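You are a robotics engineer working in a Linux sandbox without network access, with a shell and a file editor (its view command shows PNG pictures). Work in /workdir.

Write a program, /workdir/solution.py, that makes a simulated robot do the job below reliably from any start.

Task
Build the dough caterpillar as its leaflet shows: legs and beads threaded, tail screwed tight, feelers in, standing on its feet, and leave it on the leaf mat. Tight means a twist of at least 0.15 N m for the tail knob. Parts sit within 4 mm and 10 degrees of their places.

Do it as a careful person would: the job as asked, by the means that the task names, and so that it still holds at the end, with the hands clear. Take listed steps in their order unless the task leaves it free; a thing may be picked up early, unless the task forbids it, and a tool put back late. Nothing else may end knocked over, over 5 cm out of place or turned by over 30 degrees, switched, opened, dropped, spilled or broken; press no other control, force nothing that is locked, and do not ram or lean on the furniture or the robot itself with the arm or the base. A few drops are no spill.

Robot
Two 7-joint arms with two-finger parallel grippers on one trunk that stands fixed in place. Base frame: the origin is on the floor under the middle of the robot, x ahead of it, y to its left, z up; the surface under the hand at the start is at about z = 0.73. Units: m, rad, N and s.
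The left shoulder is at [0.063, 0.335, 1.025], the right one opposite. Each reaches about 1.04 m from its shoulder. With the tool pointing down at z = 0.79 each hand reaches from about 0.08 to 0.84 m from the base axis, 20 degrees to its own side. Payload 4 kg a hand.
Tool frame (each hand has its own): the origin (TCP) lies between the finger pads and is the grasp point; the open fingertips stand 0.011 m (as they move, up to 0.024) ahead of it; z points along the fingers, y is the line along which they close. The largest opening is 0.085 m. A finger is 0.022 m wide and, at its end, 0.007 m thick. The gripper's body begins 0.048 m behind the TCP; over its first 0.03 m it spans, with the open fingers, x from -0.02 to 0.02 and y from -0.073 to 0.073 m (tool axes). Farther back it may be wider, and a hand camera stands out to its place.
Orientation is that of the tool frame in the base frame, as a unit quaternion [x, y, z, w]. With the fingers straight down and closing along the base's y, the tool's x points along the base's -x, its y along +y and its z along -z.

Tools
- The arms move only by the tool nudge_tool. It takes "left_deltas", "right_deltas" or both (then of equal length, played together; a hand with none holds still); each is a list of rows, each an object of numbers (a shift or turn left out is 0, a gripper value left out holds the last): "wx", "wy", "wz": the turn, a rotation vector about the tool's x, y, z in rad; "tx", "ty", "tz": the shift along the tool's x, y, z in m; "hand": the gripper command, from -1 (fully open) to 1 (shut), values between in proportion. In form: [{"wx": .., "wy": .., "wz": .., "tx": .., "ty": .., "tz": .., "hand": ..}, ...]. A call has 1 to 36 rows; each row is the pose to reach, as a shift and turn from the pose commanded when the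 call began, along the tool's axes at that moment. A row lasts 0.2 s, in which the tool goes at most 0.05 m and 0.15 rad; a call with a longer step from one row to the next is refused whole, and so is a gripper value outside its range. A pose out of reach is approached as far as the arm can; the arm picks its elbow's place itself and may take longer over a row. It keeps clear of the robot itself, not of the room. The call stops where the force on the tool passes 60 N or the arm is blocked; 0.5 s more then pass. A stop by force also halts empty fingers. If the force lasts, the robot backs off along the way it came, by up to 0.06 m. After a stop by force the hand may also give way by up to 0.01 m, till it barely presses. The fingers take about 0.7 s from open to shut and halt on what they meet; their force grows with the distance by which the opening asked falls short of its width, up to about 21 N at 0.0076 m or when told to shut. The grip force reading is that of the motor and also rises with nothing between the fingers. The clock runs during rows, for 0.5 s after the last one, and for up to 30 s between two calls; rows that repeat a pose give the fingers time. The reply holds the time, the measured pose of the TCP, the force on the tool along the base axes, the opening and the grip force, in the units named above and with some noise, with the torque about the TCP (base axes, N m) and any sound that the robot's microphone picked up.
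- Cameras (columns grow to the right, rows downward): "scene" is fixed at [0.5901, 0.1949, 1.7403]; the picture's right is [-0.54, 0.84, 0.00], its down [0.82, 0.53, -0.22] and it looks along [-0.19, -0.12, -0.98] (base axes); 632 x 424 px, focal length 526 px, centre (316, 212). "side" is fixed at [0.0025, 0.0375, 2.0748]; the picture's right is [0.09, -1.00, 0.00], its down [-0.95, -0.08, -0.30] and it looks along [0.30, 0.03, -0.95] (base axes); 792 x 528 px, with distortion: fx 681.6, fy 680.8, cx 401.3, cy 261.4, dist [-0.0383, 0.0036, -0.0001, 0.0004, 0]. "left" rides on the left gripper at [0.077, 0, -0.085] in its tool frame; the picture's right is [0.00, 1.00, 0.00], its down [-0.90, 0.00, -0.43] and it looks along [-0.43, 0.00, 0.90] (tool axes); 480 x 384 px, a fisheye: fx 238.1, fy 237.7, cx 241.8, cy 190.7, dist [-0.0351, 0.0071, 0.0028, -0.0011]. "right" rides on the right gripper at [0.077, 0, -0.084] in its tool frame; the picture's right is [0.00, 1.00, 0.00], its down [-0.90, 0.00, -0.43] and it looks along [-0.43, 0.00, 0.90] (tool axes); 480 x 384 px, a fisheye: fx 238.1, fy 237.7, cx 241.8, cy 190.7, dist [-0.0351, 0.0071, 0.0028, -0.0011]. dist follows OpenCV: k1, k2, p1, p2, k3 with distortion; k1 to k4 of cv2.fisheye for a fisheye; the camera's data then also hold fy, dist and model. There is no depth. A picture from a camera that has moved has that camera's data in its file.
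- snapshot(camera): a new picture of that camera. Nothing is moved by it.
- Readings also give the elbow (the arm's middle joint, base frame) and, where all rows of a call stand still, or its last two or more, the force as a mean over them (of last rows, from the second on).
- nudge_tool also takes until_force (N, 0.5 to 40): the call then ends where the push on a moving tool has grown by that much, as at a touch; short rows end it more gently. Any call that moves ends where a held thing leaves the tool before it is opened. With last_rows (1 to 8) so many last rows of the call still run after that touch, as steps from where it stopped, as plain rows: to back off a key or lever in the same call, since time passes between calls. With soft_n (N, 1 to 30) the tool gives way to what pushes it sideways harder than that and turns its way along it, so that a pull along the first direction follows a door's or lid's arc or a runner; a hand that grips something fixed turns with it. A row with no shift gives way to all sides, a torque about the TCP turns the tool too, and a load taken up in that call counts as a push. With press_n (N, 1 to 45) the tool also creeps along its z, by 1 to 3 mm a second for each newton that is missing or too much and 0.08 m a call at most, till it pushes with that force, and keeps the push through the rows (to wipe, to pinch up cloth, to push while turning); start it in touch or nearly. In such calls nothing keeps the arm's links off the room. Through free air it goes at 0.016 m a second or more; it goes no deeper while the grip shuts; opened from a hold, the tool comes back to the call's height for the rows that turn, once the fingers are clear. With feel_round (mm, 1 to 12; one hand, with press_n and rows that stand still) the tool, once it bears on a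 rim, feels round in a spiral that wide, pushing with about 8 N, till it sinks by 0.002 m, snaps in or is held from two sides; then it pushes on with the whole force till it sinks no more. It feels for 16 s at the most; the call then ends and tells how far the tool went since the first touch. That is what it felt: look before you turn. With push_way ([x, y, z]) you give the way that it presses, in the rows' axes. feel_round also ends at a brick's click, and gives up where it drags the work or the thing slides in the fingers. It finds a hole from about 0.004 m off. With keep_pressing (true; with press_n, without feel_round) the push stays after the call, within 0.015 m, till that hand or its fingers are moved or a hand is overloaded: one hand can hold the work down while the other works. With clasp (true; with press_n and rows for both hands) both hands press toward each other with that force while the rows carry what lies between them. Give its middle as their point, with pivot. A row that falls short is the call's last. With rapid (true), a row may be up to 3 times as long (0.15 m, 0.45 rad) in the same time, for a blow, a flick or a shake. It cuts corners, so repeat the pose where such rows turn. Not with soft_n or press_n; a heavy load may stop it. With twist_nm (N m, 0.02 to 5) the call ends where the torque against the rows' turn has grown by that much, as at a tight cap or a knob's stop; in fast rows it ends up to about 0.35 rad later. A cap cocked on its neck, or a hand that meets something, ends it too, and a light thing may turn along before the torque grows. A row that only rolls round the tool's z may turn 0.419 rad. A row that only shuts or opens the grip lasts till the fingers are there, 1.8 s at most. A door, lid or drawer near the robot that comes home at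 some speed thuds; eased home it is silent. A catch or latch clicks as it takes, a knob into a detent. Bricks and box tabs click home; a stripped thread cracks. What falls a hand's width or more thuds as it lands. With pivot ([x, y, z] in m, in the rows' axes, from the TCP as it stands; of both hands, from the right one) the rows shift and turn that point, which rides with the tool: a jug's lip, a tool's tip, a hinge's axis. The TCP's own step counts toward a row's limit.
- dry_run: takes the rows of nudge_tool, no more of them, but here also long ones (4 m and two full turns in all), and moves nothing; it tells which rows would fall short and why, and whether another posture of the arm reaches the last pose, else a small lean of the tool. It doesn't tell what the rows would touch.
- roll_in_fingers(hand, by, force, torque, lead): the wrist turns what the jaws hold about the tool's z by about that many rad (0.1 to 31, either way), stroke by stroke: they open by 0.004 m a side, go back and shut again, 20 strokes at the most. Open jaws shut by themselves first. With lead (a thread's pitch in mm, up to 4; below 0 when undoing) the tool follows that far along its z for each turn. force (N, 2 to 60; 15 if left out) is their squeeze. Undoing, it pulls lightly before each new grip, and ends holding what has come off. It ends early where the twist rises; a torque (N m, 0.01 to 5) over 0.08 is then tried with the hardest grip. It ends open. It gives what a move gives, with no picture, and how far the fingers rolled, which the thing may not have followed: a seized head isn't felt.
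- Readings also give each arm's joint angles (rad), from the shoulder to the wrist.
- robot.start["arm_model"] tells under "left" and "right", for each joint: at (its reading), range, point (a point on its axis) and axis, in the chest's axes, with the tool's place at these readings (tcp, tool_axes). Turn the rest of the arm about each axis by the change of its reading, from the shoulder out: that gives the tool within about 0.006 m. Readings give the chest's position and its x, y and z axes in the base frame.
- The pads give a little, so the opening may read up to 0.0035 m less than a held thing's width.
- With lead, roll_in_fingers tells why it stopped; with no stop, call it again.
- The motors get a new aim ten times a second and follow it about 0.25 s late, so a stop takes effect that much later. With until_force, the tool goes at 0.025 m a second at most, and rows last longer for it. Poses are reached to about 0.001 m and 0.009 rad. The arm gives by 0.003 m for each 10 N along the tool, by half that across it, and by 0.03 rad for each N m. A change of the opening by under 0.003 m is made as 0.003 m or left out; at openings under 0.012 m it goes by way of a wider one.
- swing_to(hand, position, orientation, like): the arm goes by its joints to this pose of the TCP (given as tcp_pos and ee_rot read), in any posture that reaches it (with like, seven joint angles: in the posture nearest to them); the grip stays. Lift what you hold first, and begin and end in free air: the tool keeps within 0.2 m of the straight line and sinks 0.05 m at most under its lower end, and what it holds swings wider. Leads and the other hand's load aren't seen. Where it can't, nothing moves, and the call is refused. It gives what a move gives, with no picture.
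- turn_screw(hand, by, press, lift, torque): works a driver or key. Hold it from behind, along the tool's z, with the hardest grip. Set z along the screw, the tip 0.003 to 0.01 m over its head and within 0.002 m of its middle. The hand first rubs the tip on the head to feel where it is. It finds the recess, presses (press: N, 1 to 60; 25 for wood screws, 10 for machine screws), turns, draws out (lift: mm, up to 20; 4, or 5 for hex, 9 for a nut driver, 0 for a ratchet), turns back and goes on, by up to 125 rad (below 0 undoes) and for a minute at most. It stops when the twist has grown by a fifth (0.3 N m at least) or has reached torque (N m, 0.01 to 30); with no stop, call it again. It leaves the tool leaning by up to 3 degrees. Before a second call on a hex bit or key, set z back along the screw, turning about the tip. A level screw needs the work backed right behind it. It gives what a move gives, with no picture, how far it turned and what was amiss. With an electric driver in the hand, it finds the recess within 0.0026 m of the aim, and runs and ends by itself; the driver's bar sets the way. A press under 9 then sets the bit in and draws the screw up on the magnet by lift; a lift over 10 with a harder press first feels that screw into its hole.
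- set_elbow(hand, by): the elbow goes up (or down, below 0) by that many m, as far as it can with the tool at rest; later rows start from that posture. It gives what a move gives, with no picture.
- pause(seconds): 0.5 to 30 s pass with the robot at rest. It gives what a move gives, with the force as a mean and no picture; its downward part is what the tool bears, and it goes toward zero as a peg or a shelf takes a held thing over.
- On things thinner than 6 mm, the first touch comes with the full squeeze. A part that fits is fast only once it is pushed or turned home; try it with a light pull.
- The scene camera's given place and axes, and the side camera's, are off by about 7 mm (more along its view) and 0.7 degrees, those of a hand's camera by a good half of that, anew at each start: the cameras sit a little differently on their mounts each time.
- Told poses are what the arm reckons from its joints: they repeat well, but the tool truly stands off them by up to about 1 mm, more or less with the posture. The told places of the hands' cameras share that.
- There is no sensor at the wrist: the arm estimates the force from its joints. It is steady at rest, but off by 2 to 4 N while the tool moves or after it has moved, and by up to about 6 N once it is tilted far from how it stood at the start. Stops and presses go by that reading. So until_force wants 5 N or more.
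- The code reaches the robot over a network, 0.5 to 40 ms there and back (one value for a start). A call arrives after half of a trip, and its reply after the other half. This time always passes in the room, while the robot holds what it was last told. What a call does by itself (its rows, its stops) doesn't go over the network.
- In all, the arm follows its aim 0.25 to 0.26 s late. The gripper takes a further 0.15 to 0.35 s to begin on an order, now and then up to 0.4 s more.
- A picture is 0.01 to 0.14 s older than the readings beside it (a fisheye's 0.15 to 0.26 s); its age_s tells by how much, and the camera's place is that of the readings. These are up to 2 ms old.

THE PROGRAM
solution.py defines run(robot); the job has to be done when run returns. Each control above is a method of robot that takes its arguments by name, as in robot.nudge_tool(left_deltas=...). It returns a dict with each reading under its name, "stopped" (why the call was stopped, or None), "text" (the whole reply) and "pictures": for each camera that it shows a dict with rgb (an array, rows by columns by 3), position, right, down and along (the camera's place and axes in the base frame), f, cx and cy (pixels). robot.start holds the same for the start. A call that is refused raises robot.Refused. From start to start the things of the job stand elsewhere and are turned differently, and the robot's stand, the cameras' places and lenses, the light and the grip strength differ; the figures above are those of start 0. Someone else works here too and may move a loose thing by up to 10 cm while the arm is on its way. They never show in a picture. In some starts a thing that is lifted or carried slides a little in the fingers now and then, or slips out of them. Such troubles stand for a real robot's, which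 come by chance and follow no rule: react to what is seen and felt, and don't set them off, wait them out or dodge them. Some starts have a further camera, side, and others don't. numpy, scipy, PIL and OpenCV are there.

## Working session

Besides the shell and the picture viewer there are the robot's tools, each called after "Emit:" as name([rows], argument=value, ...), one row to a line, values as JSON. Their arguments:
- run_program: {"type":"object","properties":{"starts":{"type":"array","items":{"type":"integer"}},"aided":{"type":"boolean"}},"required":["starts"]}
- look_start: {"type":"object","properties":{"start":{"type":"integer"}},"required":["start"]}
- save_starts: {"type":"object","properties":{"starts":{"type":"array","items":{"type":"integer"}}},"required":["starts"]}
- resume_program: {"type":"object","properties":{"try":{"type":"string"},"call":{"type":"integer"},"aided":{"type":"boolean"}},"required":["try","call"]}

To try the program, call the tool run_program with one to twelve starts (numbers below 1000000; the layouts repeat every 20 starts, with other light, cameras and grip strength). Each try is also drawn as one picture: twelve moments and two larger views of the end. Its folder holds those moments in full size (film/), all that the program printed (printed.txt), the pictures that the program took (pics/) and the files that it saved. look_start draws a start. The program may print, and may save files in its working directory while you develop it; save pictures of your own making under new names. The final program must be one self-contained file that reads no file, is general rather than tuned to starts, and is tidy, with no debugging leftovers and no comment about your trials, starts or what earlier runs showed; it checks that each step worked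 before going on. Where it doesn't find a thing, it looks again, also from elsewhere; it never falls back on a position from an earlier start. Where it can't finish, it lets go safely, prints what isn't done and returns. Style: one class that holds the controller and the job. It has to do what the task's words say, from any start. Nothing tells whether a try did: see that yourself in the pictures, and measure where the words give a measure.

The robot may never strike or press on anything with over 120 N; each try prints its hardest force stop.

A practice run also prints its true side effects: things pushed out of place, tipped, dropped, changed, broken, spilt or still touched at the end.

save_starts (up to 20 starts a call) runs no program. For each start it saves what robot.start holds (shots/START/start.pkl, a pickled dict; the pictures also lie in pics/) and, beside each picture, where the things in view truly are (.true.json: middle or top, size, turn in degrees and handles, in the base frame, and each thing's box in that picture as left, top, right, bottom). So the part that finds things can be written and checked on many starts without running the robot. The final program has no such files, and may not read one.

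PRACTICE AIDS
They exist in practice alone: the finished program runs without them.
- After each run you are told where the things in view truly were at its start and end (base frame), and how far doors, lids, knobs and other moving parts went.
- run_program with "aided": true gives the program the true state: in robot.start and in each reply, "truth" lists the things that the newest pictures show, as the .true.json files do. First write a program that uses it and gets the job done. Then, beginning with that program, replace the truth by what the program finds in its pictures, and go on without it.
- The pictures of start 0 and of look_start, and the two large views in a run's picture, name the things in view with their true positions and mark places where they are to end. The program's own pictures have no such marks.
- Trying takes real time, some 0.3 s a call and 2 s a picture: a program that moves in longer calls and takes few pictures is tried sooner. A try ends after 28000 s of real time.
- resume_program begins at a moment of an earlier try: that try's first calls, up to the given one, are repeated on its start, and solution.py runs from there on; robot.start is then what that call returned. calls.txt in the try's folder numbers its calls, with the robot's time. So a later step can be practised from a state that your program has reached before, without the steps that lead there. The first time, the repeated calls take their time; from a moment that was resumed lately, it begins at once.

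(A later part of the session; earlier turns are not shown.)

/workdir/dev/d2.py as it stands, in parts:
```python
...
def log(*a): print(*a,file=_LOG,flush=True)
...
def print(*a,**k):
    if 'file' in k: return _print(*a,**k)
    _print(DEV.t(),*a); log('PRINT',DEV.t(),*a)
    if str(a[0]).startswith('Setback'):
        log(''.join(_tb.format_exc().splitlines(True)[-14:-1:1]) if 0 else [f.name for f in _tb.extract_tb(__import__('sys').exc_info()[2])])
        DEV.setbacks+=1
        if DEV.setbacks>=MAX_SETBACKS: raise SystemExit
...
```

Emit:
run_program(starts=[3,6,9,12,25,27,34,35,36,37,38,39], aided=true)

```text
start 3: the program ran to its end; ended at 738 s after 429 calls; force stops 0; side effects: none; picture: runs/053_start3/film.png
truly, at the start (base frame, m): leaf mat top [0.535, 0.04, 0.732], turned -90.0 degrees; caterpillar head middle [0.51, 0.088, 0.864], turned 32.0 degrees; leg piece middle [0.346, 0.119, 0.735], turned -33.0 degrees; dough bead middle [0.373, -0.008, 0.748], turned 86.0 degrees; dough bead middle [0.433, 0.289, 0.748], turned 83.0 degrees; leg piece middle [0.337, -0.159, 0.735], turned 57.0 degrees; dough bead middle [0.318, -0.075, 0.748], turned 72.0 degrees; dough bead middle [0.333, 0.206, 0.748], turned 95.0 degrees; leg piece middle [0.461, 0.396, 0.735], turned 145.0 degrees; dough bead middle [0.496, -0.23, 0.748], turned 83.0 degrees; feeler middle [0.595, 0.376, 0.765], turned 61.0 degrees; feeler middle [0.571, 0.334, 0.765], turned 61.0 degrees; tail knob middle [0.595, -0.222, 0.747], turned -113.0 degrees; door lever middle [0.088, 0.522, 1.021], turned to -0.0 degrees (shut 0.0, open 40.0); feeler block middle [0.583, 0.355, 0.741], turned -119.0 degrees; dough caterpillar leaflet middle [0.754, 0.058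, 0.863], turned -90.0 degrees
truly, at the end (base frame, m): leaf mat top [0.535, 0.04, 0.732], turned -90.0 degrees; caterpillar head middle [0.492, 0.101, 0.864], turned 1.0 degrees; leg piece middle [0.501, 0.102, 0.779], turned 1.0 degrees; dough bead middle [0.492, 0.101, 0.802], turned 147.0 degrees; dough bead middle [0.433, 0.289, 0.748], turned 83.0 degrees; leg piece middle [0.493, -0.016, 0.737], turned 0.0 degrees; dough bead middle [0.318, -0.075, 0.748], turned 72.0 degrees; dough bead middle [0.333, 0.206, 0.748], turned 95.0 degrees; leg piece middle [0.51, 0.338, 0.735], turned 164.0 degrees; dough bead middle [0.492, 0.101, 0.838], turned 23.0 degrees; feeler middle [0.595, 0.376, 0.765], turned 61.0 degrees; feeler middle [0.571, 0.334, 0.765], turned 61.0 degrees; tail knob middle [0.595, -0.222, 0.747], turned -113.0 degrees; feeler block middle [0.583, 0.355, 0.741], turned -119.0 degrees; heart middle [0.467, -0.383, 0.739], turned -80.0 degrees; dough caterpillar leaflet middle [0.754, 0.058, 0.863], turned -90.0 degrees
truly, parts that move: door lever turns from 0 (shut) to 40 (open) degrees: -0 at the start, -0 to -0 on the way, -0 at the end
[143s c77] Setback: stopped in row 10 (right hand): the held thing left the tool; the commanded pose is now the measured one.
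[213s c117] Setback: stopped in row 10 (right hand): the held thing left the tool; the commanded pose is now the measured one.
[327s c185] Setback: stopped in row 12 (right hand): the held thing left the tool; the commanded pose is now the measured one.
[386s c212] Setback: the leg is no longer where it was.
[695s c403] Setback: stopped in row 4 (right hand): the held thing left the tool; the commanded pose is now the measured one.
[738s c429] Setback: the left hand doesn't get hold of its part.
given up

start 6: the program ran to its end; ended at 1170 s after 706 calls; force stops 0; side effects: none; picture: runs/053_start6/film.png
truly, at the start (base frame, m): leaf mat top [0.535, 0.04, 0.732], turned -90.0 degrees; caterpillar head middle [0.518, -0.014, 0.864], turned -14.0 degrees; leg piece middle [0.326, 0.087, 0.735], turned -14.0 degrees; dough bead middle [0.334, -0.011, 0.748], turned 102.0 degrees; dough bead middle [0.453, 0.339, 0.748], turned 71.0 degrees; leg piece middle [0.356, -0.237, 0.735], turned 53.0 degrees; dough bead middle [0.311, -0.083, 0.748], turned 80.0 degrees; dough bead middle [0.333, 0.171, 0.748], turned 84.0 degrees; leg piece middle [0.346, 0.301, 0.735], turned -171.0 degrees; dough bead middle [0.485, -0.216, 0.748], turned 77.0 degrees; feeler middle [0.566, 0.348, 0.765], turned 78.0 degrees; feeler middle [0.556, 0.301, 0.765], turned 78.0 degrees; tail knob middle [0.557, -0.234, 0.747], turned -82.0 degrees; door lever middle [0.089, 0.522, 1.021], turned to -0.0 degrees (shut 0.0, open 40.0); feeler block middle [0.561, 0.324, 0.741], turned -102.0 degrees
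truly, at the end (base frame, m): leaf mat top [0.535, 0.04, 0.732], turned -90.0 degrees; caterpillar head middle [0.536, 0.048, 0.765], turned -179.0 degrees; leg piece middle [0.535, 0.134, 0.756], turned -5.0 degrees; dough bead middle [0.536, -0.006, 0.764], turned 0.0 degrees; dough bead middle [0.536, 0.076, 0.764], turned 0.0 degrees; leg piece middle [0.536, -0.029, 0.756], turned -90.0 degrees; dough bead middle [0.536, 0.03, 0.764], turned 0.0 degrees; dough bead middle [0.535, 0.111, 0.764], turned 0.0 degrees; leg piece middle [0.536, 0.053, 0.756], turned -90.0 degrees; dough bead middle [0.536, -0.052, 0.764], turned 0.0 degrees; feeler middle [0.55, 0.162, 0.803], turned 30.0 degrees; feeler middle [0.527, 0.161, 0.803], turned 90.0 degrees; tail knob middle [0.536, -0.087, 0.766], turned 180.0 degrees; feeler block middle [0.561, 0.325, 0.741], turned -102.0 degrees; heart middle [0.467, -0.383, 0.739], turned -80.0 degrees; door lever middle [0.089, 0.522, 1.021], turned to -0.0 degrees (shut 0.0, open 40.0)
truly, parts that move: door lever turns from 0 (shut) to 40 (open) degrees: -0 at the start, -0 to -0 on the way, -0 at the end; gift box left inner wall turns from 90 (shut) to 0 (open) degrees: 0 at the start, 0 to 0 on the way, 0 at the end
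[268s c155] Setback: the right hand doesn't get hold of its part.
[304s c181] Setback: the right hand doesn't get hold of its part.
[1170s c706] The caterpillar is built and stands on the mat.

start 9: the program ran to its end; ended at 1175 s after 686 calls; force stops 0; side effects: none; picture: runs/053_start9/film.png
truly, at the start (base frame, m): leaf mat top [0.535, 0.04, 0.732], turned -90.0 degrees; caterpillar head middle [0.55, 0.033, 0.864], turned -23.0 degrees; leg piece middle [0.367, 0.09, 0.735], turned -20.0 degrees; dough bead middle [0.354, 0.009, 0.748], turned 74.0 degrees; dough bead middle [0.486, 0.283, 0.748], turned 91.0 degrees; leg piece middle [0.378, -0.227, 0.735], turned 4.0 degrees; dough bead middle [0.382, -0.091, 0.748], turned 82.0 degrees; dough bead middle [0.35, 0.176, 0.748], turned 93.0 degrees; leg piece middle [0.333, 0.286, 0.735], turned 166.0 degrees; dough bead middle [0.498, -0.267, 0.748], turned 116.0 degrees; feeler middle [0.575, 0.332, 0.765], turned 65.0 degrees; feeler middle [0.554, 0.289, 0.765], turned 65.0 degrees; tail knob middle [0.639, -0.238, 0.747], turned -69.0 degrees; dough caterpillar leaflet middle [0.762, 0.067, 0.863], turned -90.0 degrees; feeler block middle [0.565, 0.31, 0.741], turned -115.0 degrees; heart middle [0.467, -0.383, 0.739], turned -80.0 degrees
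truly, at the end (base frame, m): leaf mat top [0.535, 0.04, 0.732], turned -90.0 degrees; caterpillar head middle [0.535, 0.048, 0.766], turned 178.0 degrees; leg piece middle [0.535, 0.053, 0.756], turned 19.0 degrees; dough bead middle [0.534, -0.006, 0.765], turned -1.0 degrees; dough bead middle [0.533, -0.052, 0.765], turned 180.0 degrees; leg piece middle [0.536, 0.135, 0.757], turned 173.0 degrees; dough bead middle [0.534, 0.03, 0.765], turned -1.0 degrees; dough bead middle [0.536, 0.112, 0.767], turned -1.0 degrees; leg piece middle [0.534, -0.029, 0.756], turned 45.0 degrees; dough bead middle [0.535, 0.076, 0.767], turned -1.0 degrees; feeler middle [0.555, 0.162, 0.802], turned 60.0 degrees; feeler middle [0.531, 0.162, 0.806], turned 60.0 degrees; tail knob middle [0.533, -0.087, 0.766], turned -1.0 degrees; feeler block middle [0.564, 0.311, 0.741], turned -115.0 degrees; heart middle [0.467, -0.383, 0.739], turned -80.0 degrees; door lever middle [0.089, 0.522, 1.021], turned to -0.0 degrees (shut 0.0, open 40.0)
truly, parts that move: door lever turns from 0 (shut) to 40 (open) degrees: -0 at the start, -0 to -0 on the way, -0 at the end
[256s c143] Setback: the right hand doesn't get hold of its part.
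[1174s c686] The caterpillar is built and stands on the mat.

start 12: the program ran to its end; ended at 527 s after 319 calls; force stops 0; side effects: grub orange2 is still touched; picture: runs/053_start12/film.png
truly, at the start (base frame, m): leaf mat top [0.535, 0.04, 0.732], turned -90.0 degrees; caterpillar head middle [0.576, 0.072, 0.864], turned 33.0 degrees; leg piece middle [0.379, 0.092, 0.735], turned -20.0 degrees; dough bead middle [0.363, 0.007, 0.748], turned 71.0 degrees; dough bead middle [0.456, 0.344, 0.748], turned 81.0 degrees; leg piece middle [0.348, -0.237, 0.735], turned 21.0 degrees; dough bead middle [0.38, -0.083, 0.748], turned 99.0 degrees; dough bead middle [0.345, 0.176, 0.748], turned 105.0 degrees; leg piece middle [0.356, 0.271, 0.735], turned 173.0 degrees; dough bead middle [0.467, -0.246, 0.748], turned 72.0 degrees; feeler middle [0.563, 0.334, 0.765], turned 96.0 degrees; feeler middle [0.569, 0.286, 0.765], turned 96.0 degrees; tail knob middle [0.529, -0.239, 0.747], turned -82.0 degrees; feeler block middle [0.566, 0.31, 0.741], turned -84.0 degrees; door lever middle [0.089, 0.522, 1.021], turned to -0.0 degrees (shut 0.0, open 40.0); dough caterpillar leaflet middle [0.761, 0.029, 0.863], turned -88.0 degrees
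truly, at the end (base frame, m): leaf mat top [0.535, 0.04, 0.732], turned -90.0 degrees; caterpillar head middle [0.49, 0.1, 0.864], turned 1.0 degrees; leg piece middle [0.379, 0.092, 0.735], turned -20.0 degrees; dough bead middle [0.363, 0.007, 0.748], turned 71.0 degrees; dough bead middle [0.457, 0.344, 0.748], turned 80.0 degrees; leg piece middle [0.348, -0.237, 0.735], turned 21.0 degrees; dough bead middle [0.38, -0.083, 0.748], turned 99.0 degrees; dough bead middle [0.489, 0.1, 0.802], turned 76.0 degrees; leg piece middle [0.499, 0.101, 0.779], turned 1.0 degrees; dough bead middle [0.484, -0.102, 0.75], turned 105.0 degrees; feeler middle [0.563, 0.334, 0.765], turned 96.0 degrees; feeler middle [0.569, 0.286, 0.765], turned 96.0 degrees; tail knob middle [0.529, -0.239, 0.747], turned -82.0 degrees; heart middle [0.467, -0.383, 0.739], turned -80.0 degrees; flower middle [0.56, -0.395, 0.739], turned -55.0 degrees; dough caterpillar leaflet middle [0.761, 0.029, 0.863], turned -88.0 degrees
truly, parts that move: door lever turns from 0 (shut) to 40 (open) degrees: -0 at the start, -0 to -0 on the way, -0 at the end
[201s c114] Setback: the right hand doesn't get hold of its part.
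[241s c141] Setback: the right hand doesn't get hold of its part.
[352s c210] Setback: the right hand doesn't get hold of its part.
[394s c237] Setback: the left hand doesn't get hold of its part.
[488s c292] Setback: the right hand doesn't get hold of its part.
[527s c319] Setback: the right hand doesn't get hold of its part.
given up

start 25: the program ran to its end; ended at 878 s after 551 calls; force stops 0; side effects: grub orange1 is still touched; picture: runs/053_start25/film.png
truly, at the start (base frame, m): leaf mat top [0.535, 0.04, 0.732], turned -90.0 degrees; caterpillar head middle [0.525, 0.09, 0.864], turned -6.0 degrees; leg piece middle [0.367, 0.065, 0.735], turned 1.0 degrees; dough bead middle [0.351, -0.018, 0.748], turned 110.0 degrees; dough bead middle [0.458, 0.341, 0.748], turned 78.0 degrees; leg piece middle [0.376, -0.237, 0.735], turned 27.0 degrees; dough bead middle [0.346, -0.099, 0.748], turned 89.0 degrees; dough bead middle [0.388, 0.196, 0.748], turned 96.0 degrees; leg piece middle [0.369, 0.286, 0.735], turned 154.0 degrees; dough bead middle [0.458, -0.247, 0.748], turned 81.0 degrees; feeler middle [0.599, 0.34, 0.765], turned 90.0 degrees; feeler middle [0.599, 0.292, 0.765], turned 90.0 degrees; tail knob middle [0.595, -0.234, 0.747], turned -56.0 degrees; door lever middle [0.089, 0.522, 1.021], turned to -0.0 degrees (shut 0.0, open 40.0); dough caterpillar leaflet middle [0.768, -0.026, 0.863], turned -90.0 degrees; feeler block middle [0.599, 0.316, 0.741], turned -90.0 degrees
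truly, at the end (base frame, m): leaf mat top [0.535, 0.04, 0.732], turned -90.0 degrees; caterpillar head middle [0.49, 0.101, 0.864], turned -83.0 degrees; leg piece middle [0.491, 0.092, 0.779], turned -83.0 degrees; dough bead middle [0.49, 0.101, 0.802], turned -13.0 degrees; dough bead middle [0.457, 0.341, 0.748], turned 77.0 degrees; leg piece middle [0.491, 0.092, 0.861], turned -82.0 degrees; dough bead middle [0.49, 0.102, 0.884], turned -23.0 degrees; dough bead middle [0.49, 0.102, 0.92], turned -77.0 degrees; leg piece middle [0.49, 0.091, 0.943], turned -90.0 degrees; dough bead middle [0.49, 0.102, 0.838], turned 118.0 degrees; feeler middle [0.599, 0.34, 0.765], turned 90.0 degrees; feeler middle [0.599, 0.292, 0.765], turned 90.0 degrees; tail knob middle [0.595, -0.234, 0.747], turned -56.0 degrees; feeler block middle [0.599, 0.316, 0.741], turned -90.0 degrees; heart middle [0.467, -0.383, 0.739], turned -80.0 degrees; dough caterpillar leaflet middle [0.768, -0.026, 0.863], turned -90.0 degrees
truly, parts that move: door lever turns from 0 (shut) to 40 (open) degrees: -0 at the start, -0 to -0 on the way, -0 at the end; gift box left inner wall turns from 90 (shut) to 0 (open) degrees: 0 at the start, 0 to 0 on the way, 0 at the end; gift box left back ear turns from 90 (shut) to 0 (open) degrees: 0 at the start, 0 to 0 on the way, 0 at the end
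[222s c122] Setback: stopped in row 17 (right hand): the held thing left the tool; the commanded pose is now the measured one.
[259s c141] Setback: the blue is no longer where it was.
[301s c168] Setback: the left hand doesn't get hold of its part.
[341s c195] Setback: the left hand doesn't get hold of its part.
[382s c225] Setback: stopped in row 9 (right hand): the held thing left the tool; the commanded pose is now the measured one.
[878s c551] Setback: the left hand doesn't get hold of its part.
given up

start 27: the program ran to its end; ended at 736 s after 433 calls; force stops 0; side effects: grub red1 is still touched; picture: runs/053_start27/film.png
truly, at the start (base frame, m): leaf mat top [0.535, 0.04, 0.732], turned -90.0 degrees; caterpillar head middle [0.524, 0.039, 0.864], turned 35.0 degrees; leg piece middle [0.345, 0.095, 0.735], turned -29.0 degrees; dough bead middle [0.35, -0.016, 0.748], turned 113.0 degrees; dough bead middle [0.443, 0.315, 0.748], turned 81.0 degrees; leg piece middle [0.49, -0.287, 0.735], turned 25.0 degrees; dough bead middle [0.316, -0.095, 0.748], turned 92.0 degrees; dough bead middle [0.351, 0.207, 0.748], turned 99.0 degrees; leg piece middle [0.366, 0.306, 0.735], turned 146.0 degrees; dough bead middle [0.487, -0.198, 0.748], turned 91.0 degrees; feeler middle [0.529, 0.36, 0.765], turned 126.0 degrees; feeler middle [0.557, 0.321, 0.765], turned 126.0 degrees; tail knob middle [0.589, -0.235, 0.747], turned -81.0 degrees; feeler block middle [0.543, 0.34, 0.741], turned -54.0 degrees
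truly, at the end (base frame, m): leaf mat top [0.535, 0.04, 0.732], turned -90.0 degrees; caterpillar head middle [0.491, 0.101, 0.864], turned 1.0 degrees; leg piece middle [0.501, 0.101, 0.779], turned 1.0 degrees; dough bead middle [0.491, 0.101, 0.802], turned 24.0 degrees; dough bead middle [0.443, 0.315, 0.748], turned 81.0 degrees; leg piece middle [0.501, 0.1, 0.861], turned 1.0 degrees; dough bead middle [0.315, -0.095, 0.748], turned 99.0 degrees; dough bead middle [0.351, 0.207, 0.748], turned 99.0 degrees; leg piece middle [0.366, 0.306, 0.735], turned 146.0 degrees; dough bead middle [0.491, 0.1, 0.838], turned 122.0 degrees; feeler middle [0.529, 0.36, 0.765], turned 126.0 degrees; feeler middle [0.557, 0.321, 0.765], turned 126.0 degrees; tail knob middle [0.589, -0.235, 0.747], turned -81.0 degrees; dough star middle [0.372, -0.396, 0.739], turned -105.0 degrees; heart middle [0.467, -0.383, 0.739], turned -80.0 degrees; feeler block middle [0.543, 0.34, 0.741], turned -54.0 degrees
truly, parts that move: door lever turns from 0 (shut) to 40 (open) degrees: -0 at the start, -0 to -0 on the way, -0 at the end
[277s c161] Setback: stopped in row 1 (right hand): the held thing left the tool; the commanded pose is now the measured one.
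[515s c312] Setback: stopped in row 1 (right hand): the held thing left the tool; the commanded pose is now the measured one.
[572s c348] Setback: the right hand has lost its part.
[622s c374] Setback: the right hand doesn't get hold of its part.
[682s c407] Setback: stopped in row 1 (right hand): the held thing left the tool; the commanded pose is now the measured one.
[736s c433] Setback: the right hand doesn't get hold of its part.
given up

start 34: the program ran to its end; ended at 1170 s after 703 calls; force stops 0; side effects: none; picture: runs/053_start34/film.png
truly, at the start (base frame, m): leaf mat top [0.535, 0.04, 0.732], turned -90.0 degrees; caterpillar head middle [0.552, 0.055, 0.864], turned 25.0 degrees; leg piece middle [0.357, 0.092, 0.735], turned -5.0 degrees; dough bead middle [0.325, 0.004, 0.748], turned 70.0 degrees; dough bead middle [0.486, 0.286, 0.748], turned 105.0 degrees; leg piece middle [0.333, -0.186, 0.735], turned -2.0 degrees; dough bead middle [0.379, -0.088, 0.748], turned 70.0 degrees; dough bead middle [0.348, 0.171, 0.748], turned 77.0 degrees; leg piece middle [0.375, 0.364, 0.735], turned 146.0 degrees; dough bead middle [0.542, -0.273, 0.748], turned 81.0 degrees; feeler middle [0.593, 0.334, 0.765], turned 69.0 degrees; feeler middle [0.576, 0.289, 0.765], turned 69.0 degrees; tail knob middle [0.658, -0.213, 0.747], turned -72.0 degrees; feeler block middle [0.584, 0.312, 0.741], turned -111.0 degrees; door lever middle [0.088, 0.522, 1.021], turned to -0.0 degrees (shut 0.0, open 40.0); dough caterpillar leaflet middle [0.756, 0.09, 0.863], turned -90.0 degrees
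truly, at the end (base frame, m): leaf mat top [0.535, 0.04, 0.732], turned -90.0 degrees; caterpillar head middle [0.536, 0.051, 0.765], turned 173.0 degrees; leg piece middle [0.536, 0.137, 0.756], turned 90.0 degrees; dough bead middle [0.535, -0.004, 0.764], turned 0.0 degrees; dough bead middle [0.536, 0.078, 0.764], turned 0.0 degrees; leg piece middle [0.535, -0.027, 0.756], turned 91.0 degrees; dough bead middle [0.535, 0.032, 0.764], turned 179.0 degrees; dough bead middle [0.537, 0.114, 0.764], turned 0.0 degrees; leg piece middle [0.536, 0.055, 0.756], turned 88.0 degrees; dough bead middle [0.535, -0.05, 0.764], turned -1.0 degrees; feeler middle [0.592, 0.162, 0.738], turned 100.0 degrees; feeler middle [0.526, 0.165, 0.803], turned 60.0 degrees; tail knob middle [0.535, -0.084, 0.765], turned 0.0 degrees; feeler block middle [0.584, 0.312, 0.741], turned -111.0 degrees; heart middle [0.467, -0.383, 0.739], turned -80.0 degrees; door lever middle [0.088, 0.522, 1.021], turned to -0.0 degrees (shut 0.0, open 40.0)
truly, parts that move: door lever turns from 0 (shut) to 40 (open) degrees: -0 at the start, -0 to -0 on the way, -0 at the end
[390s c238] Setback: the right hand doesn't get hold of its part.
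[484s c304] Setback: the right hand doesn't get hold of its part.
[676s c439] Setback: stopped in row 7 (right hand): the held thing left the tool; the commanded pose is now the measured one.
[1150s c695] Setback: there is no safe way to take the feeler.
[1160s c699] Setback: there is no safe way to take the feeler.
[1170s c703] Setback: there is no safe way to take the feeler.
given up

start 35: the program ran to its end; ended at 664 s after 401 calls; force stops 0; side effects: grub red1 is still touched; picture: runs/053_start35/film.png
truly, at the start (base frame, m): leaf mat top [0.535, 0.04, 0.732], turned -90.0 degrees; caterpillar head middle [0.54, 0.096, 0.864], turned -17.0 degrees; leg piece middle [0.361, 0.121, 0.735], turned -34.0 degrees; dough bead middle [0.357, 0.012, 0.748], turned 78.0 degrees; dough bead middle [0.458, 0.29, 0.748], turned 68.0 degrees; leg piece middle [0.37, -0.215, 0.735], turned 30.0 degrees; dough bead middle [0.351, -0.102, 0.748], turned 110.0 degrees; dough bead middle [0.342, 0.213, 0.748], turned 83.0 degrees; leg piece middle [0.376, 0.342, 0.735], turned 145.0 degrees; dough bead middle [0.489, -0.232, 0.748], turned 80.0 degrees; feeler middle [0.545, 0.356, 0.765], turned 88.0 degrees; feeler middle [0.543, 0.308, 0.765], turned 88.0 degrees; tail knob middle [0.614, -0.201, 0.747], turned -74.0 degrees; door lever middle [0.088, 0.522, 1.021], turned to -0.0 degrees (shut 0.0, open 40.0); feeler block middle [0.544, 0.332, 0.741], turned -92.0 degrees; dough caterpillar leaflet middle [0.754, 0.096, 0.863], turned -89.0 degrees
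truly, at the end (base frame, m): leaf mat top [0.535, 0.04, 0.732], turned -90.0 degrees; caterpillar head middle [0.489, 0.101, 0.864], turned 0.0 degrees; leg piece middle [0.499, 0.101, 0.861], turned 0.0 degrees; dough bead middle [0.49, 0.101, 0.802], turned 46.0 degrees; dough bead middle [0.458, 0.29, 0.748], turned 68.0 degrees; leg piece middle [0.353, -0.224, 0.754], turned -153.0 degrees; dough bead middle [0.351, -0.102, 0.748], turned 108.0 degrees; dough bead middle [0.341, 0.214, 0.748], turned 81.0 degrees; leg piece middle [0.5, 0.102, 0.779], turned 0.0 degrees; dough bead middle [0.49, 0.101, 0.838], turned 17.0 degrees; feeler middle [0.545, 0.356, 0.765], turned 88.0 degrees; feeler middle [0.543, 0.308, 0.765], turned 88.0 degrees; tail knob middle [0.614, -0.201, 0.747], turned -74.0 degrees; dough star middle [0.373, -0.395, 0.739], turned -105.0 degrees; heart middle [0.467, -0.383, 0.739], turned -80.0 degrees; flower middle [0.56, -0.395, 0.739], turned -55.0 degrees
truly, parts that move: door lever turns from 0 (shut) to 40 (open) degrees: -0 at the start, -0 to -0 on the way, -0 at the end; gift box left lid wing turns from 90 (shut) to 0 (open) degrees: 0 at the start, 0 to 0 on the way, 0 at the end
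[221s c121] Setback: the right hand doesn't get hold of its part.
[260s c147] Setback: the left hand doesn't get hold of its part.
[293s c164] Setback: the blue is no longer where it was.
[470s c277] Setback: stopped in row 5 (right hand): the held thing left the tool; the commanded pose is now the measured one.
[625s c374] Setback: the right hand doesn't get hold of its part.
[664s c401] Setback: the right hand doesn't get hold of its part.
given up

start 36: the program ran to its end; ended at 716 s after 433 calls; force stops 0; side effects: none; picture: runs/053_start36/film.png
truly, at the start (base frame, m): leaf mat top [0.535, 0.04, 0.732], turned -90.0 degrees; caterpillar head middle [0.503, 0.014, 0.864], turned 10.0 degrees; leg piece middle [0.364, 0.091, 0.735], turned -16.0 degrees; dough bead middle [0.361, -0.034, 0.748], turned 76.0 degrees; dough bead middle [0.437, 0.336, 0.748], turned 76.0 degrees; leg piece middle [0.337, -0.201, 0.735], turned 18.0 degrees; dough bead middle [0.352, -0.116, 0.748], turned 96.0 degrees; dough bead middle [0.373, 0.203, 0.748], turned 91.0 degrees; leg piece middle [0.349, 0.343, 0.735], turned 145.0 degrees; dough bead middle [0.464, -0.238, 0.748], turned 83.0 degrees; feeler middle [0.544, 0.356, 0.765], turned 70.0 degrees; feeler middle [0.528, 0.311, 0.765], turned 70.0 degrees; tail knob middle [0.534, -0.221, 0.747], turned -64.0 degrees; door lever middle [0.089, 0.522, 1.021], turned to -0.0 degrees (shut 0.0, open 40.0); feeler block middle [0.536, 0.334, 0.741], turned -110.0 degrees; dough caterpillar leaflet middle [0.754, 0.001, 0.863], turned -92.0 degrees
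truly, at the end (base frame, m): leaf mat top [0.535, 0.04, 0.732], turned -90.0 degrees; caterpillar head middle [0.492, 0.102, 0.864], turned -1.0 degrees; leg piece middle [0.502, 0.101, 0.779], turned -1.0 degrees; dough bead middle [0.333, 0.016, 0.748], turned 75.0 degrees; dough bead middle [0.437, 0.336, 0.748], turned 76.0 degrees; leg piece middle [0.337, -0.201, 0.735], turned 18.0 degrees; dough bead middle [0.492, 0.102, 0.884], turned 66.0 degrees; dough bead middle [0.492, 0.102, 0.802], turned 150.0 degrees; leg piece middle [0.502, 0.102, 0.861], turned -1.0 degrees; dough bead middle [0.493, 0.102, 0.838], turned -9.0 degrees; feeler middle [0.544, 0.356, 0.765], turned 70.0 degrees; feeler middle [0.528, 0.311, 0.765], turned 70.0 degrees; tail knob middle [0.534, -0.221, 0.747], turned -64.0 degrees; flower middle [0.56, -0.395, 0.739], turned -55.0 degrees; heart middle [0.467, -0.383, 0.739], turned -80.0 degrees; gift box left inner wall middle [0.41, -0.493, 0.731], turned to 0.0 degrees (shut 90.0, open 0.0)
truly, parts that move: door lever turns from 0 (shut) to 40 (open) degrees: -0 at the start, -0 to -0 on the way, -0 at the end; gift box left back ear turns from 90 (shut) to 0 (open) degrees: 0 at the start, 0 to 0 on the way, 0 at the end; gift box left inner wall turns from 90 (shut) to 0 (open) degrees: 0 at the start, 0 to 0 on the way, 0 at the end
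[206s c116] Setback: the right hand doesn't get hold of its part.
[250s c144] Setback: the right hand doesn't get hold of its part.
[351s c197] Setback: the right hand doesn't get hold of its part.
[638s c387] Setback: the right hand doesn't get hold of its part.
[682s c415] Setback: the left hand doesn't get hold of its part.
[716s c433] Setback: the blue is no longer where it was.
given up

start 37: the program ran to its end; ended at 1168 s after 704 calls; force stops 0; side effects: none; picture: runs/053_start37/film.png
truly, at the start (base frame, m): leaf mat top [0.535, 0.04, 0.732], turned -90.0 degrees; caterpillar head middle [0.519, 0.085, 0.864], turned 17.0 degrees; leg piece middle [0.344, 0.105, 0.735], turned -12.0 degrees; dough bead middle [0.321, 0.011, 0.748], turned 110.0 degrees; dough bead middle [0.456, 0.285, 0.748], turned 90.0 degrees; leg piece middle [0.364, -0.249, 0.735], turned 53.0 degrees; dough bead middle [0.362, -0.107, 0.748], turned 86.0 degrees; dough bead middle [0.383, 0.212, 0.748], turned 60.0 degrees; leg piece middle [0.367, 0.32, 0.735], turned 140.0 degrees; dough bead middle [0.478, -0.249, 0.748], turned 121.0 degrees; feeler middle [0.557, 0.343, 0.765], turned 53.0 degrees; feeler middle [0.527, 0.305, 0.765], turned 53.0 degrees; tail knob middle [0.693, -0.204, 0.747], turned -86.0 degrees; door lever middle [0.089, 0.522, 1.021], turned to -0.0 degrees (shut 0.0, open 40.0); feeler block middle [0.542, 0.324, 0.741], turned -127.0 degrees; dough caterpillar leaflet middle [0.755, 0.055, 0.863], turned -91.0 degrees
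truly, at the end (base frame, m): leaf mat top [0.535, 0.04, 0.732], turned -90.0 degrees; caterpillar head middle [0.534, 0.049, 0.765], turned 178.0 degrees; leg piece middle [0.534, 0.135, 0.756], turned 79.0 degrees; dough bead middle [0.535, 0.112, 0.764], turned 0.0 degrees; dough bead middle [0.534, -0.052, 0.764], turned -180.0 degrees; leg piece middle [0.534, -0.029, 0.756], turned 145.0 degrees; dough bead middle [0.534, 0.03, 0.764], turned 0.0 degrees; dough bead middle [0.534, -0.006, 0.764], turned 180.0 degrees; leg piece middle [0.535, 0.053, 0.756], turned 78.0 degrees; dough bead middle [0.534, 0.076, 0.764], turned -180.0 degrees; feeler middle [0.547, 0.163, 0.803], turned -30.0 degrees; feeler middle [0.524, 0.162, 0.803], turned 60.0 degrees; tail knob middle [0.534, -0.086, 0.765], turned -180.0 degrees; feeler block middle [0.542, 0.324, 0.741], turned -127.0 degrees; heart middle [0.467, -0.383, 0.739], turned -80.0 degrees; door lever middle [0.089, 0.522, 1.021], turned to -0.0 degrees (shut 0.0, open 40.0)
truly, parts that move: door lever turns from 0 (shut) to 40 (open) degrees: -0 at the start, -0 to -0 on the way, -0 at the end; gift box left inner wall turns from 90 (shut) to 0 (open) degrees: 0 at the start, 0 to 0 on the way, 0 at the end
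[206s c115] Setback: the right hand doesn't get hold of its part.
[314s c182] Setback: the right hand doesn't get hold of its part.
[1168s c704] The caterpillar is built and stands on the mat.

start 38: the program ran to its end; ended at 912 s after 555 calls; force stops 0; side effects: grub orange2 is still touched; picture: runs/053_start38/film.png
truly, at the start (base frame, m): leaf mat top [0.535, 0.04, 0.732], turned -90.0 degrees; caterpillar head middle [0.547, 0.07, 0.864], turned 6.0 degrees; leg piece middle [0.359, 0.082, 0.735], turned 9.0 degrees; dough bead middle [0.379, -0.008, 0.748], turned 121.0 degrees; dough bead middle [0.433, 0.305, 0.748], turned 67.0 degrees; leg piece middle [0.33, -0.205, 0.735], turned 27.0 degrees; dough bead middle [0.323, -0.105, 0.748], turned 123.0 degrees; dough bead middle [0.329, 0.172, 0.748], turned 111.0 degrees; leg piece middle [0.352, 0.31, 0.735], turned 170.0 degrees; dough bead middle [0.462, -0.236, 0.748], turned 72.0 degrees; feeler middle [0.537, 0.382, 0.765], turned 103.0 degrees; feeler middle [0.548, 0.335, 0.765], turned 103.0 degrees; tail knob middle [0.645, -0.206, 0.747], turned -81.0 degrees; feeler block middle [0.543, 0.358, 0.741], turned -77.0 degrees; dough caterpillar leaflet middle [0.759, 0.158, 0.863], turned -90.0 degrees; heart middle [0.467, -0.383, 0.739], turned -80.0 degrees
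truly, at the end (base frame, m): leaf mat top [0.535, 0.04, 0.732], turned -90.0 degrees; caterpillar head middle [0.493, 0.104, 0.864], turned -83.0 degrees; leg piece middle [0.494, 0.094, 0.779], turned -83.0 degrees; dough bead middle [0.493, 0.103, 0.802], turned 39.0 degrees; dough bead middle [0.492, 0.104, 0.838], turned -72.0 degrees; leg piece middle [0.493, 0.094, 0.943], turned -89.0 degrees; dough bead middle [0.492, 0.103, 0.884], turned 11.0 degrees; dough bead middle [0.492, 0.103, 0.92], turned 28.0 degrees; leg piece middle [0.494, 0.094, 0.861], turned -82.0 degrees; dough bead middle [0.462, -0.235, 0.748], turned 75.0 degrees; feeler middle [0.537, 0.382, 0.765], turned 103.0 degrees; feeler middle [0.548, 0.335, 0.765], turned 103.0 degrees; tail knob middle [0.645, -0.206, 0.747], turned -81.0 degrees; heart middle [0.467, -0.383, 0.739], turned -80.0 degrees; dough star middle [0.372, -0.396, 0.739], turned -105.0 degrees; flower middle [0.56, -0.395, 0.739], turned -55.0 degrees
truly, parts that move: door lever turns from 0 (shut) to 40 (open) degrees: -0 at the start, -0 to -0 on the way, -0 at the end; gift box left inner wall turns from 90 (shut) to 0 (open) degrees: 0 at the start, 0 to 0 on the way, 0 at the end
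[276s c153] Setback: the orange is no longer where it was.
[373s c206] Setback: the right hand doesn't get hold of its part.
[411s c232] Setback: the right hand doesn't get hold of its part.
[443s c249] Setback: the orange is no longer where it was.
[875s c529] Setback: the right hand doesn't get hold of its part.
[912s c555] Setback: the right hand doesn't get hold of its part.
given up

start 39: the program ran to its end; ended at 664 s after 424 calls; force stops 0; side effects: none; picture: runs/053_start39/film.png
truly, at the start (base frame, m): leaf mat top [0.535, 0.04, 0.732], turned -90.0 degrees; caterpillar head middle [0.571, 0.072, 0.864], turned 11.0 degrees; leg piece middle [0.38, 0.086, 0.735], turned -16.0 degrees; dough bead middle [0.377, 0.006, 0.748], turned 104.0 degrees; dough bead middle [0.494, 0.331, 0.748], turned 75.0 degrees; leg piece middle [0.317, -0.205, 0.735], turned 25.0 degrees; dough bead middle [0.367, -0.112, 0.748], turned 81.0 degrees; dough bead middle [0.378, 0.184, 0.748], turned 84.0 degrees; leg piece middle [0.362, 0.357, 0.735], turned 174.0 degrees; dough bead middle [0.494, -0.225, 0.748], turned 84.0 degrees; feeler middle [0.727, 0.312, 0.765], turned 59.0 degrees; feeler middle [0.702, 0.271, 0.765], turned 59.0 degrees; tail knob middle [0.58, -0.224, 0.747], turned -92.0 degrees; door lever middle [0.088, 0.522, 1.021], turned to -0.0 degrees (shut 0.0, open 40.0); dough caterpillar leaflet middle [0.749, 0.007, 0.863], turned -90.0 degrees
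truly, at the end (base frame, m): leaf mat top [0.535, 0.04, 0.732], turned -90.0 degrees; caterpillar head middle [0.492, 0.103, 0.864], turned 0.0 degrees; leg piece middle [0.502, 0.104, 0.779], turned 0.0 degrees; dough bead middle [0.378, 0.005, 0.748], turned 105.0 degrees; dough bead middle [0.494, 0.331, 0.748], turned 75.0 degrees; leg piece middle [0.502, 0.104, 0.861], turned 0.0 degrees; dough bead middle [0.491, 0.103, 0.884], turned 50.0 degrees; dough bead middle [0.492, 0.104, 0.802], turned 84.0 degrees; leg piece middle [0.422, 0.423, 0.735], turned -174.0 degrees; dough bead middle [0.493, 0.103, 0.838], turned 24.0 degrees; feeler middle [0.727, 0.312, 0.765], turned 59.0 degrees; feeler middle [0.702, 0.271, 0.765], turned 59.0 degrees; tail knob middle [0.58, -0.224, 0.747], turned -92.0 degrees; flower middle [0.56, -0.395, 0.739], turned -55.0 degrees; heart middle [0.467, -0.383, 0.739], turned -80.0 degrees; gift box left back ear middle [0.493, -0.56, 0.731], turned to 0.0 degrees (shut 90.0, open 0.0)
truly, parts that move: door lever turns from 0 (shut) to 40 (open) degrees: -0 at the start, -0 to -0 on the way, -0 at the end; gift box left inner wall turns from 90 (shut) to 0 (open) degrees: 0 at the start, 0 to 0 on the way, 0 at the end; gift box left back ear turns from 90 (shut) to 0 (open) degrees: 0 at the start, 0 to 0 on the way, 0 at the end
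[196s c113] Setback: the right hand doesn't get hold of its part.
[237s c140] Setback: the left hand doesn't get hold of its part.
[398s c246] Setback: the left hand doesn't get hold of its part.
[597s c381] Setback: the right hand doesn't get hold of its part.
[633s c407] Setback: the right hand doesn't get hold of its part.
[664s c424] Setback: the blue is no longer where it was.
given up
```

```bash
cd /workdir; cat > dev/t56.py <<'EOF'
import glob,re,sys
for d in sorted(glob.glob(f'runs/{sys.argv[1]}_start*'),key=lambda s:int(s.split('start')[1])):
    L=open(d+'/log.txt').read().split('\n'); out=[]; kind=None; S=0
    for l in L:
        m=re.match(r'\s+plan (\w+) (\w+) cost ([\d.inf]+) toll ([\d.inf]+) .* lean (\d+) to \[\s*(\S+)\s+(\S+)\s+(\S+?)\s*\]',l)
        if m: kind=m[1]; lean=m[5]; cost=m[3]; aside=float(m[8])<900
        m=re.match(r'\s+force \[(\d+)s c\d+\] (\w+) ([\d.]+) ([\d.]+)',l)
        if m:
            if kind=='leg': S=float(m[3]); out.append(f'LEG')
            else: out.append(f'{kind[:2]}{m[2][0]}/{lean}{">" if aside else ""}:{float(m[3]):.2f}@{float(m[4])*1000:.1f}')
        if l.startswith('PRINT'):
            out.append('SLIP' if 'left the tool' in l else 'weak' if 'get hold' in l else 'moved' if 'no longer' in l else 'LOST' if 'lost' in l else l[15:50])
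    print(d[5:],'S',S,' '.join(out)); print()
EOF
python3 dev/t56.py 053
```

```text
053_start3 S 26.57 LEG SLIP LEG SLIP LEG LEG SLIP moved LEG LEG blr/40:1.60@40.5 orr/40:1.43@40.5 LEG SLIP LEG weak

053_start6 S 40.8 LEG blr/40:2.37@39.3 orr/40:1.00@40.3 weak orr/40:0.90@40.3 weak orl/40:2.40@39.3 LEG LEG rer/40:2.07@39.3 blr/40:1.43@40.3 LEG orr/0:1.63@38.9 knr/0:40.90@31.5 fel/0>:23.70@14.1 fel/0>:26.20@14.7 06] The caterpillar is built and st

053_start9 S 26.73 LEG LEG blr/40:0.93@40.5 weak blr/40:2.30@39.9 orr/40:1.70@39.9 LEG rer/40:1.30@40.8 blr/40:1.17@40.5 LEG orl/0:1.43@40.8 knr/0:27.07@31.5 fel/0>:16.77@14.7 fel/0>:17.20@14.7 86] The caterpillar is built and st

053_start12 S 39.67 LEG blr/40:0.47@40.8 weak blr/40:1.03@40.8 weak blr/40:1.77@38.8 orr/40:1.13@40.8 weak orl/40:0.67@40.8 weak orr/0>:1.80@39.1 orr/40:1.10@40.8 weak orr/40:0.93@40.8 weak

053_start25 S 34.87 LEG blr/40:1.47@40.3 SLIP moved bll/40:0.10@40.3 weak bll/40:0.47@40.3 weak blr/40:1.73@39.1 SLIP blr/40:2.43@39.1 orr/40:1.50@40.3 LEG LEG rer/40:1.70@40.3 bll/40:1.60@39.1 LEG orl/0:1.13@40.3 weak

053_start27 S 28.5 LEG blr/40:1.30@40.5 orr/40:1.50@40.8 SLIP orr/40:1.53@40.8 LEG LEG rer/40:1.83@40.8 SLIP rer/40:2.23@39.9 LOST rer/40:0.57@40.8 weak rer/40:2.43@40.5 SLIP rer/40:0.67@40.8 weak

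053_start34 S 44.63 LEG blr/40:1.53@39.5 orl/40:1.80@39.3 LEG rer/40:0.50@40.8 weak rer/40:1.87@39.5 blr/40:0.53@40.0 weak bll/40:2.37@39.3 LEG orr/0:2.87@39.3 SLIP orr/0:2.40@39.3 knr/0:44.73@31.7 fel/0>:29.27@14.8 fel/0>:27.30@14.8 95] Setback: there is no safe way t 99] Setback: there is no safe way t 03] Setback: there is no safe way t

053_start35 S 21.1 LEG blr/40:0.93@40.8 weak bll/40:0.93@40.8 weak moved bll/40:2.23@39.6 orr/40:1.20@40.8 LEG SLIP LEG LEG rer/40:1.03@40.8 weak rer/40:1.10@40.8 weak

053_start36 S 22.13 LEG blr/40:0.73@40.4 weak blr/40:0.90@40.8 weak bll/0>:2.57@39.6 blr/40:0.10@40.0 weak blr/40:1.83@40.8 orr/40:1.43@40.8 LEG rer/40:1.57@40.0 blr/40:1.10@40.8 weak bll/40:0.77@40.8 weak moved

053_start37 S 27.93 LEG blr/40:0.87@40.3 weak bll/40:1.40@39.6 orr/40:0.10@40.3 weak orr/40:2.40@39.2 LEG LEG rer/40:2.03@40.0 bll/40:1.83@40.9 LEG orl/0:1.40@40.9 knr/0:27.80@32.0 fel/0>:16.73@14.8 fel/0>:16.93@14.8 04] The caterpillar is built and st

053_start38 S 34.93 LEG blr/40:1.77@40.5 moved orl/0>:1.30@40.5 orr/40:0.33@40.9 weak orr/40:0.43@40.5 weak moved orr/40:2.13@39.1 LEG LEG rer/40:1.40@40.5 blr/40:1.33@40.5 LEG orr/0:1.00@40.5 weak orr/0:0.60@40.5 weak

053_start39 S 25.03 LEG blr/40:1.10@40.3 weak bll/40:1.00@40.9 weak bll/40:2.40@39.7 orr/40:1.17@40.9 LEG weak LEG LEG rer/40:1.27@40.9 blr/40:0.70@41.2 weak blr/40:1.13@40.3 weak moved
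```

```bash
cd /workdir && ls -t dev/x*.py | tr '\n' ' '; echo; for d in runs/025* runs/03[0-9]*; do echo "== $d $(wc -l < $d/printed.txt)"; done; grep -n "def grip_force" -B3 -A3 dev/src_039/f_control.py | head -5; grep -l "finger_force" dev/x*.py
```

```text
dev/x43.py dev/x39.py dev/x38.py dev/x31.py dev/x32.py dev/x30.py dev/x1.py 
== runs/025_start1 5
== runs/030_start1 14
== runs/030_start11 14
== runs/031_start1 0
== runs/031_start11 0
== runs/032_start11 0
== runs/032_start13 0
== runs/032_start2 0
== runs/033_start11 0
== runs/033_start13 0
== runs/034_start11 0
== runs/035_start11 0
== runs/035_start13 0
== runs/036_start11 0
== runs/036_start13 0
== runs/036_start2 0
== runs/036_start9 0
== runs/037_start13 0
== runs/037_start9 0
== runs/038_start12 5
== runs/038_start13 5
== runs/039_start10 5
== runs/039_start13 5
dev/x1.py
dev/x30.py
dev/x31.py
dev/x32.py
dev/x38.py
dev/x39.py
dev/x43.py
```

```bash
cd /workdir && python3 dev/t56.py 040; python3 dev/t56.py 029;  grep -n "squeezes" dev/src_0*/b_shapes.py | grep 37
```

```text
040_start3 S 32.97 LEG LEG blr/40:1.37@41.2 orr/40:0.87@41.6 SLIP orr/40:1.27@40.1 SLIP 7] Setback: the left hand fell shor orl/40:1.13@41.2 LEG LEG rer/40:0.67@41.2 rer/40:1.30@40.9 blr/40:0.67@40.9 blr/40:0.83@40.1 SLIP bll/40:0.93@41.6 SLIP

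040_start6 S 41.03 LEG blr/40:1.43@40.7 orr/40:1.53@40.3 LEG LEG rer/40:1.27@40.3 blr/40:1.30@39.9 LEG orl/0:1.30@39.9 knr/0:40.50@31.5

040_start8 S 34.77 LEG blr/40:1.57@41.3 orr/40:1.27@41.6 LEG LEG rer/40:0.87@41.3 bll/40:1.20@41.3 LEG orl/0:0.90@41.6 knr/0:34.83@32.1 fel/0>:20.17@14.9 fel/0>:19.77@14.9 13] The caterpillar is built and st

040_start9 S 0 

040_start10 S 34.93 LEG blr/40:0.97@41.2 orr/40:0.70@41.2 orr/40:0.60@40.3 weak orr/40:1.60@39.9 LEG LEG rer/40:1.33@41.2 blr/40:1.13@41.6 LEG orl/0:1.40@41.2 knr/0:34.50@31.9 fel/0>:19.43@14.1 fel/0>:22.07@14.7 64] The caterpillar is built and st

040_start11 S 21.8 LEG blr/40:0.80@41.5 SLIP blr/40:1.27@40.8 orr/40:1.67@40.8 LEG LEG rer/40:0.80@41.5 blr/40:1.20@40.5 LEG orl/0:1.07@41.1 knr/0:21.83@32.0 fel/0>:21.73@15.0 fel/0>:21.90@13.9 59] The caterpillar is built and st

040_start12 S 39.43 LEG LEG blr/40:1.07@41.1 orr/40:0.77@41.1 SLIP orl/40:1.07@41.1 SLIP moved orr/0>:0.00@42.2 orr/0>:0.57@40.5 weak orl/0>:1.00@41.5 orr/40:1.03@41.5 SLIP

040_start13 S 41.67 LEG blr/40:1.33@41.3 orr/40:1.63@40.4 1] Setback: the left hand fell shor LEG LEG rer/40:1.70@40.8 bll/40:1.83@40.4 LEG orl/0:1.87@40.8 knr/0:41.70@32.0 fel/0>:25.23@14.0 fel/0>:27.27@14.9 39] The caterpillar is built and st

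029_start2 S 0 0] Setback: the left hand met somet 5] The caterpillar is built and sta

029_start3 S 0 SLIP 4] Setback: the part isn't between  4] Setback: the part isn't between  5] Setback: the part isn't between  5] Setback: the part isn't between 

029_start6 S 0 4] Setback: the right hand doesn't  7] Setback: the right hand doesn't  9] Setback: there is no safe way to 7] Setback: there is no safe way to 5] Setback: there is no safe way to

029_start7 S 0 9] The caterpillar is built and sta

029_start9 S 0 SLIP 3] Setback: stopped in row 3 (left  4] Setback: stopped in row 4 (left  88] Setback: there is no safe way t 92] Setback: there is no safe way t

029_start10 S 0 SLIP 6] Setback: stopped in row 1 (left  SLIP 8] Setback: there is no safe way to 3] Setback: there is no safe way to

029_start11 S 0 ] Setback: the part isn't between t 6] Setback: the right hand doesn't  0] Setback: the right hand doesn't  9] Setback: the right hand doesn't  6] Setback: the right hand doesn't 

029_start12 S 0 5] Setback: the part isn't between  18] Setback: no head is to be seen. 50] Setback: no head is to be seen. 82] Setback: no head is to be seen. 14] Setback: no head is to be seen.

029_start13 S 0 ] Setback: the left hand doesn't ho 2] Setback: stopped in row 1 (left  4] Setback: the left hand doesn't h 4] Setback: the part isn't between  6] Setback: stopped in row 2 (left 

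029_start14 S 0 moved 9] Setback: the part isn't between  SLIP 10] The caterpillar is built and st

dev/src_051/b_shapes.py:121:                            patch=(32, 68), opening=64, squeezes=[41, 40], gripped=37)
dev/src_053/b_shapes.py:121:                            patch=(32, 68), opening=64, squeezes=[40, 40, 38.5], gripped=37)
```

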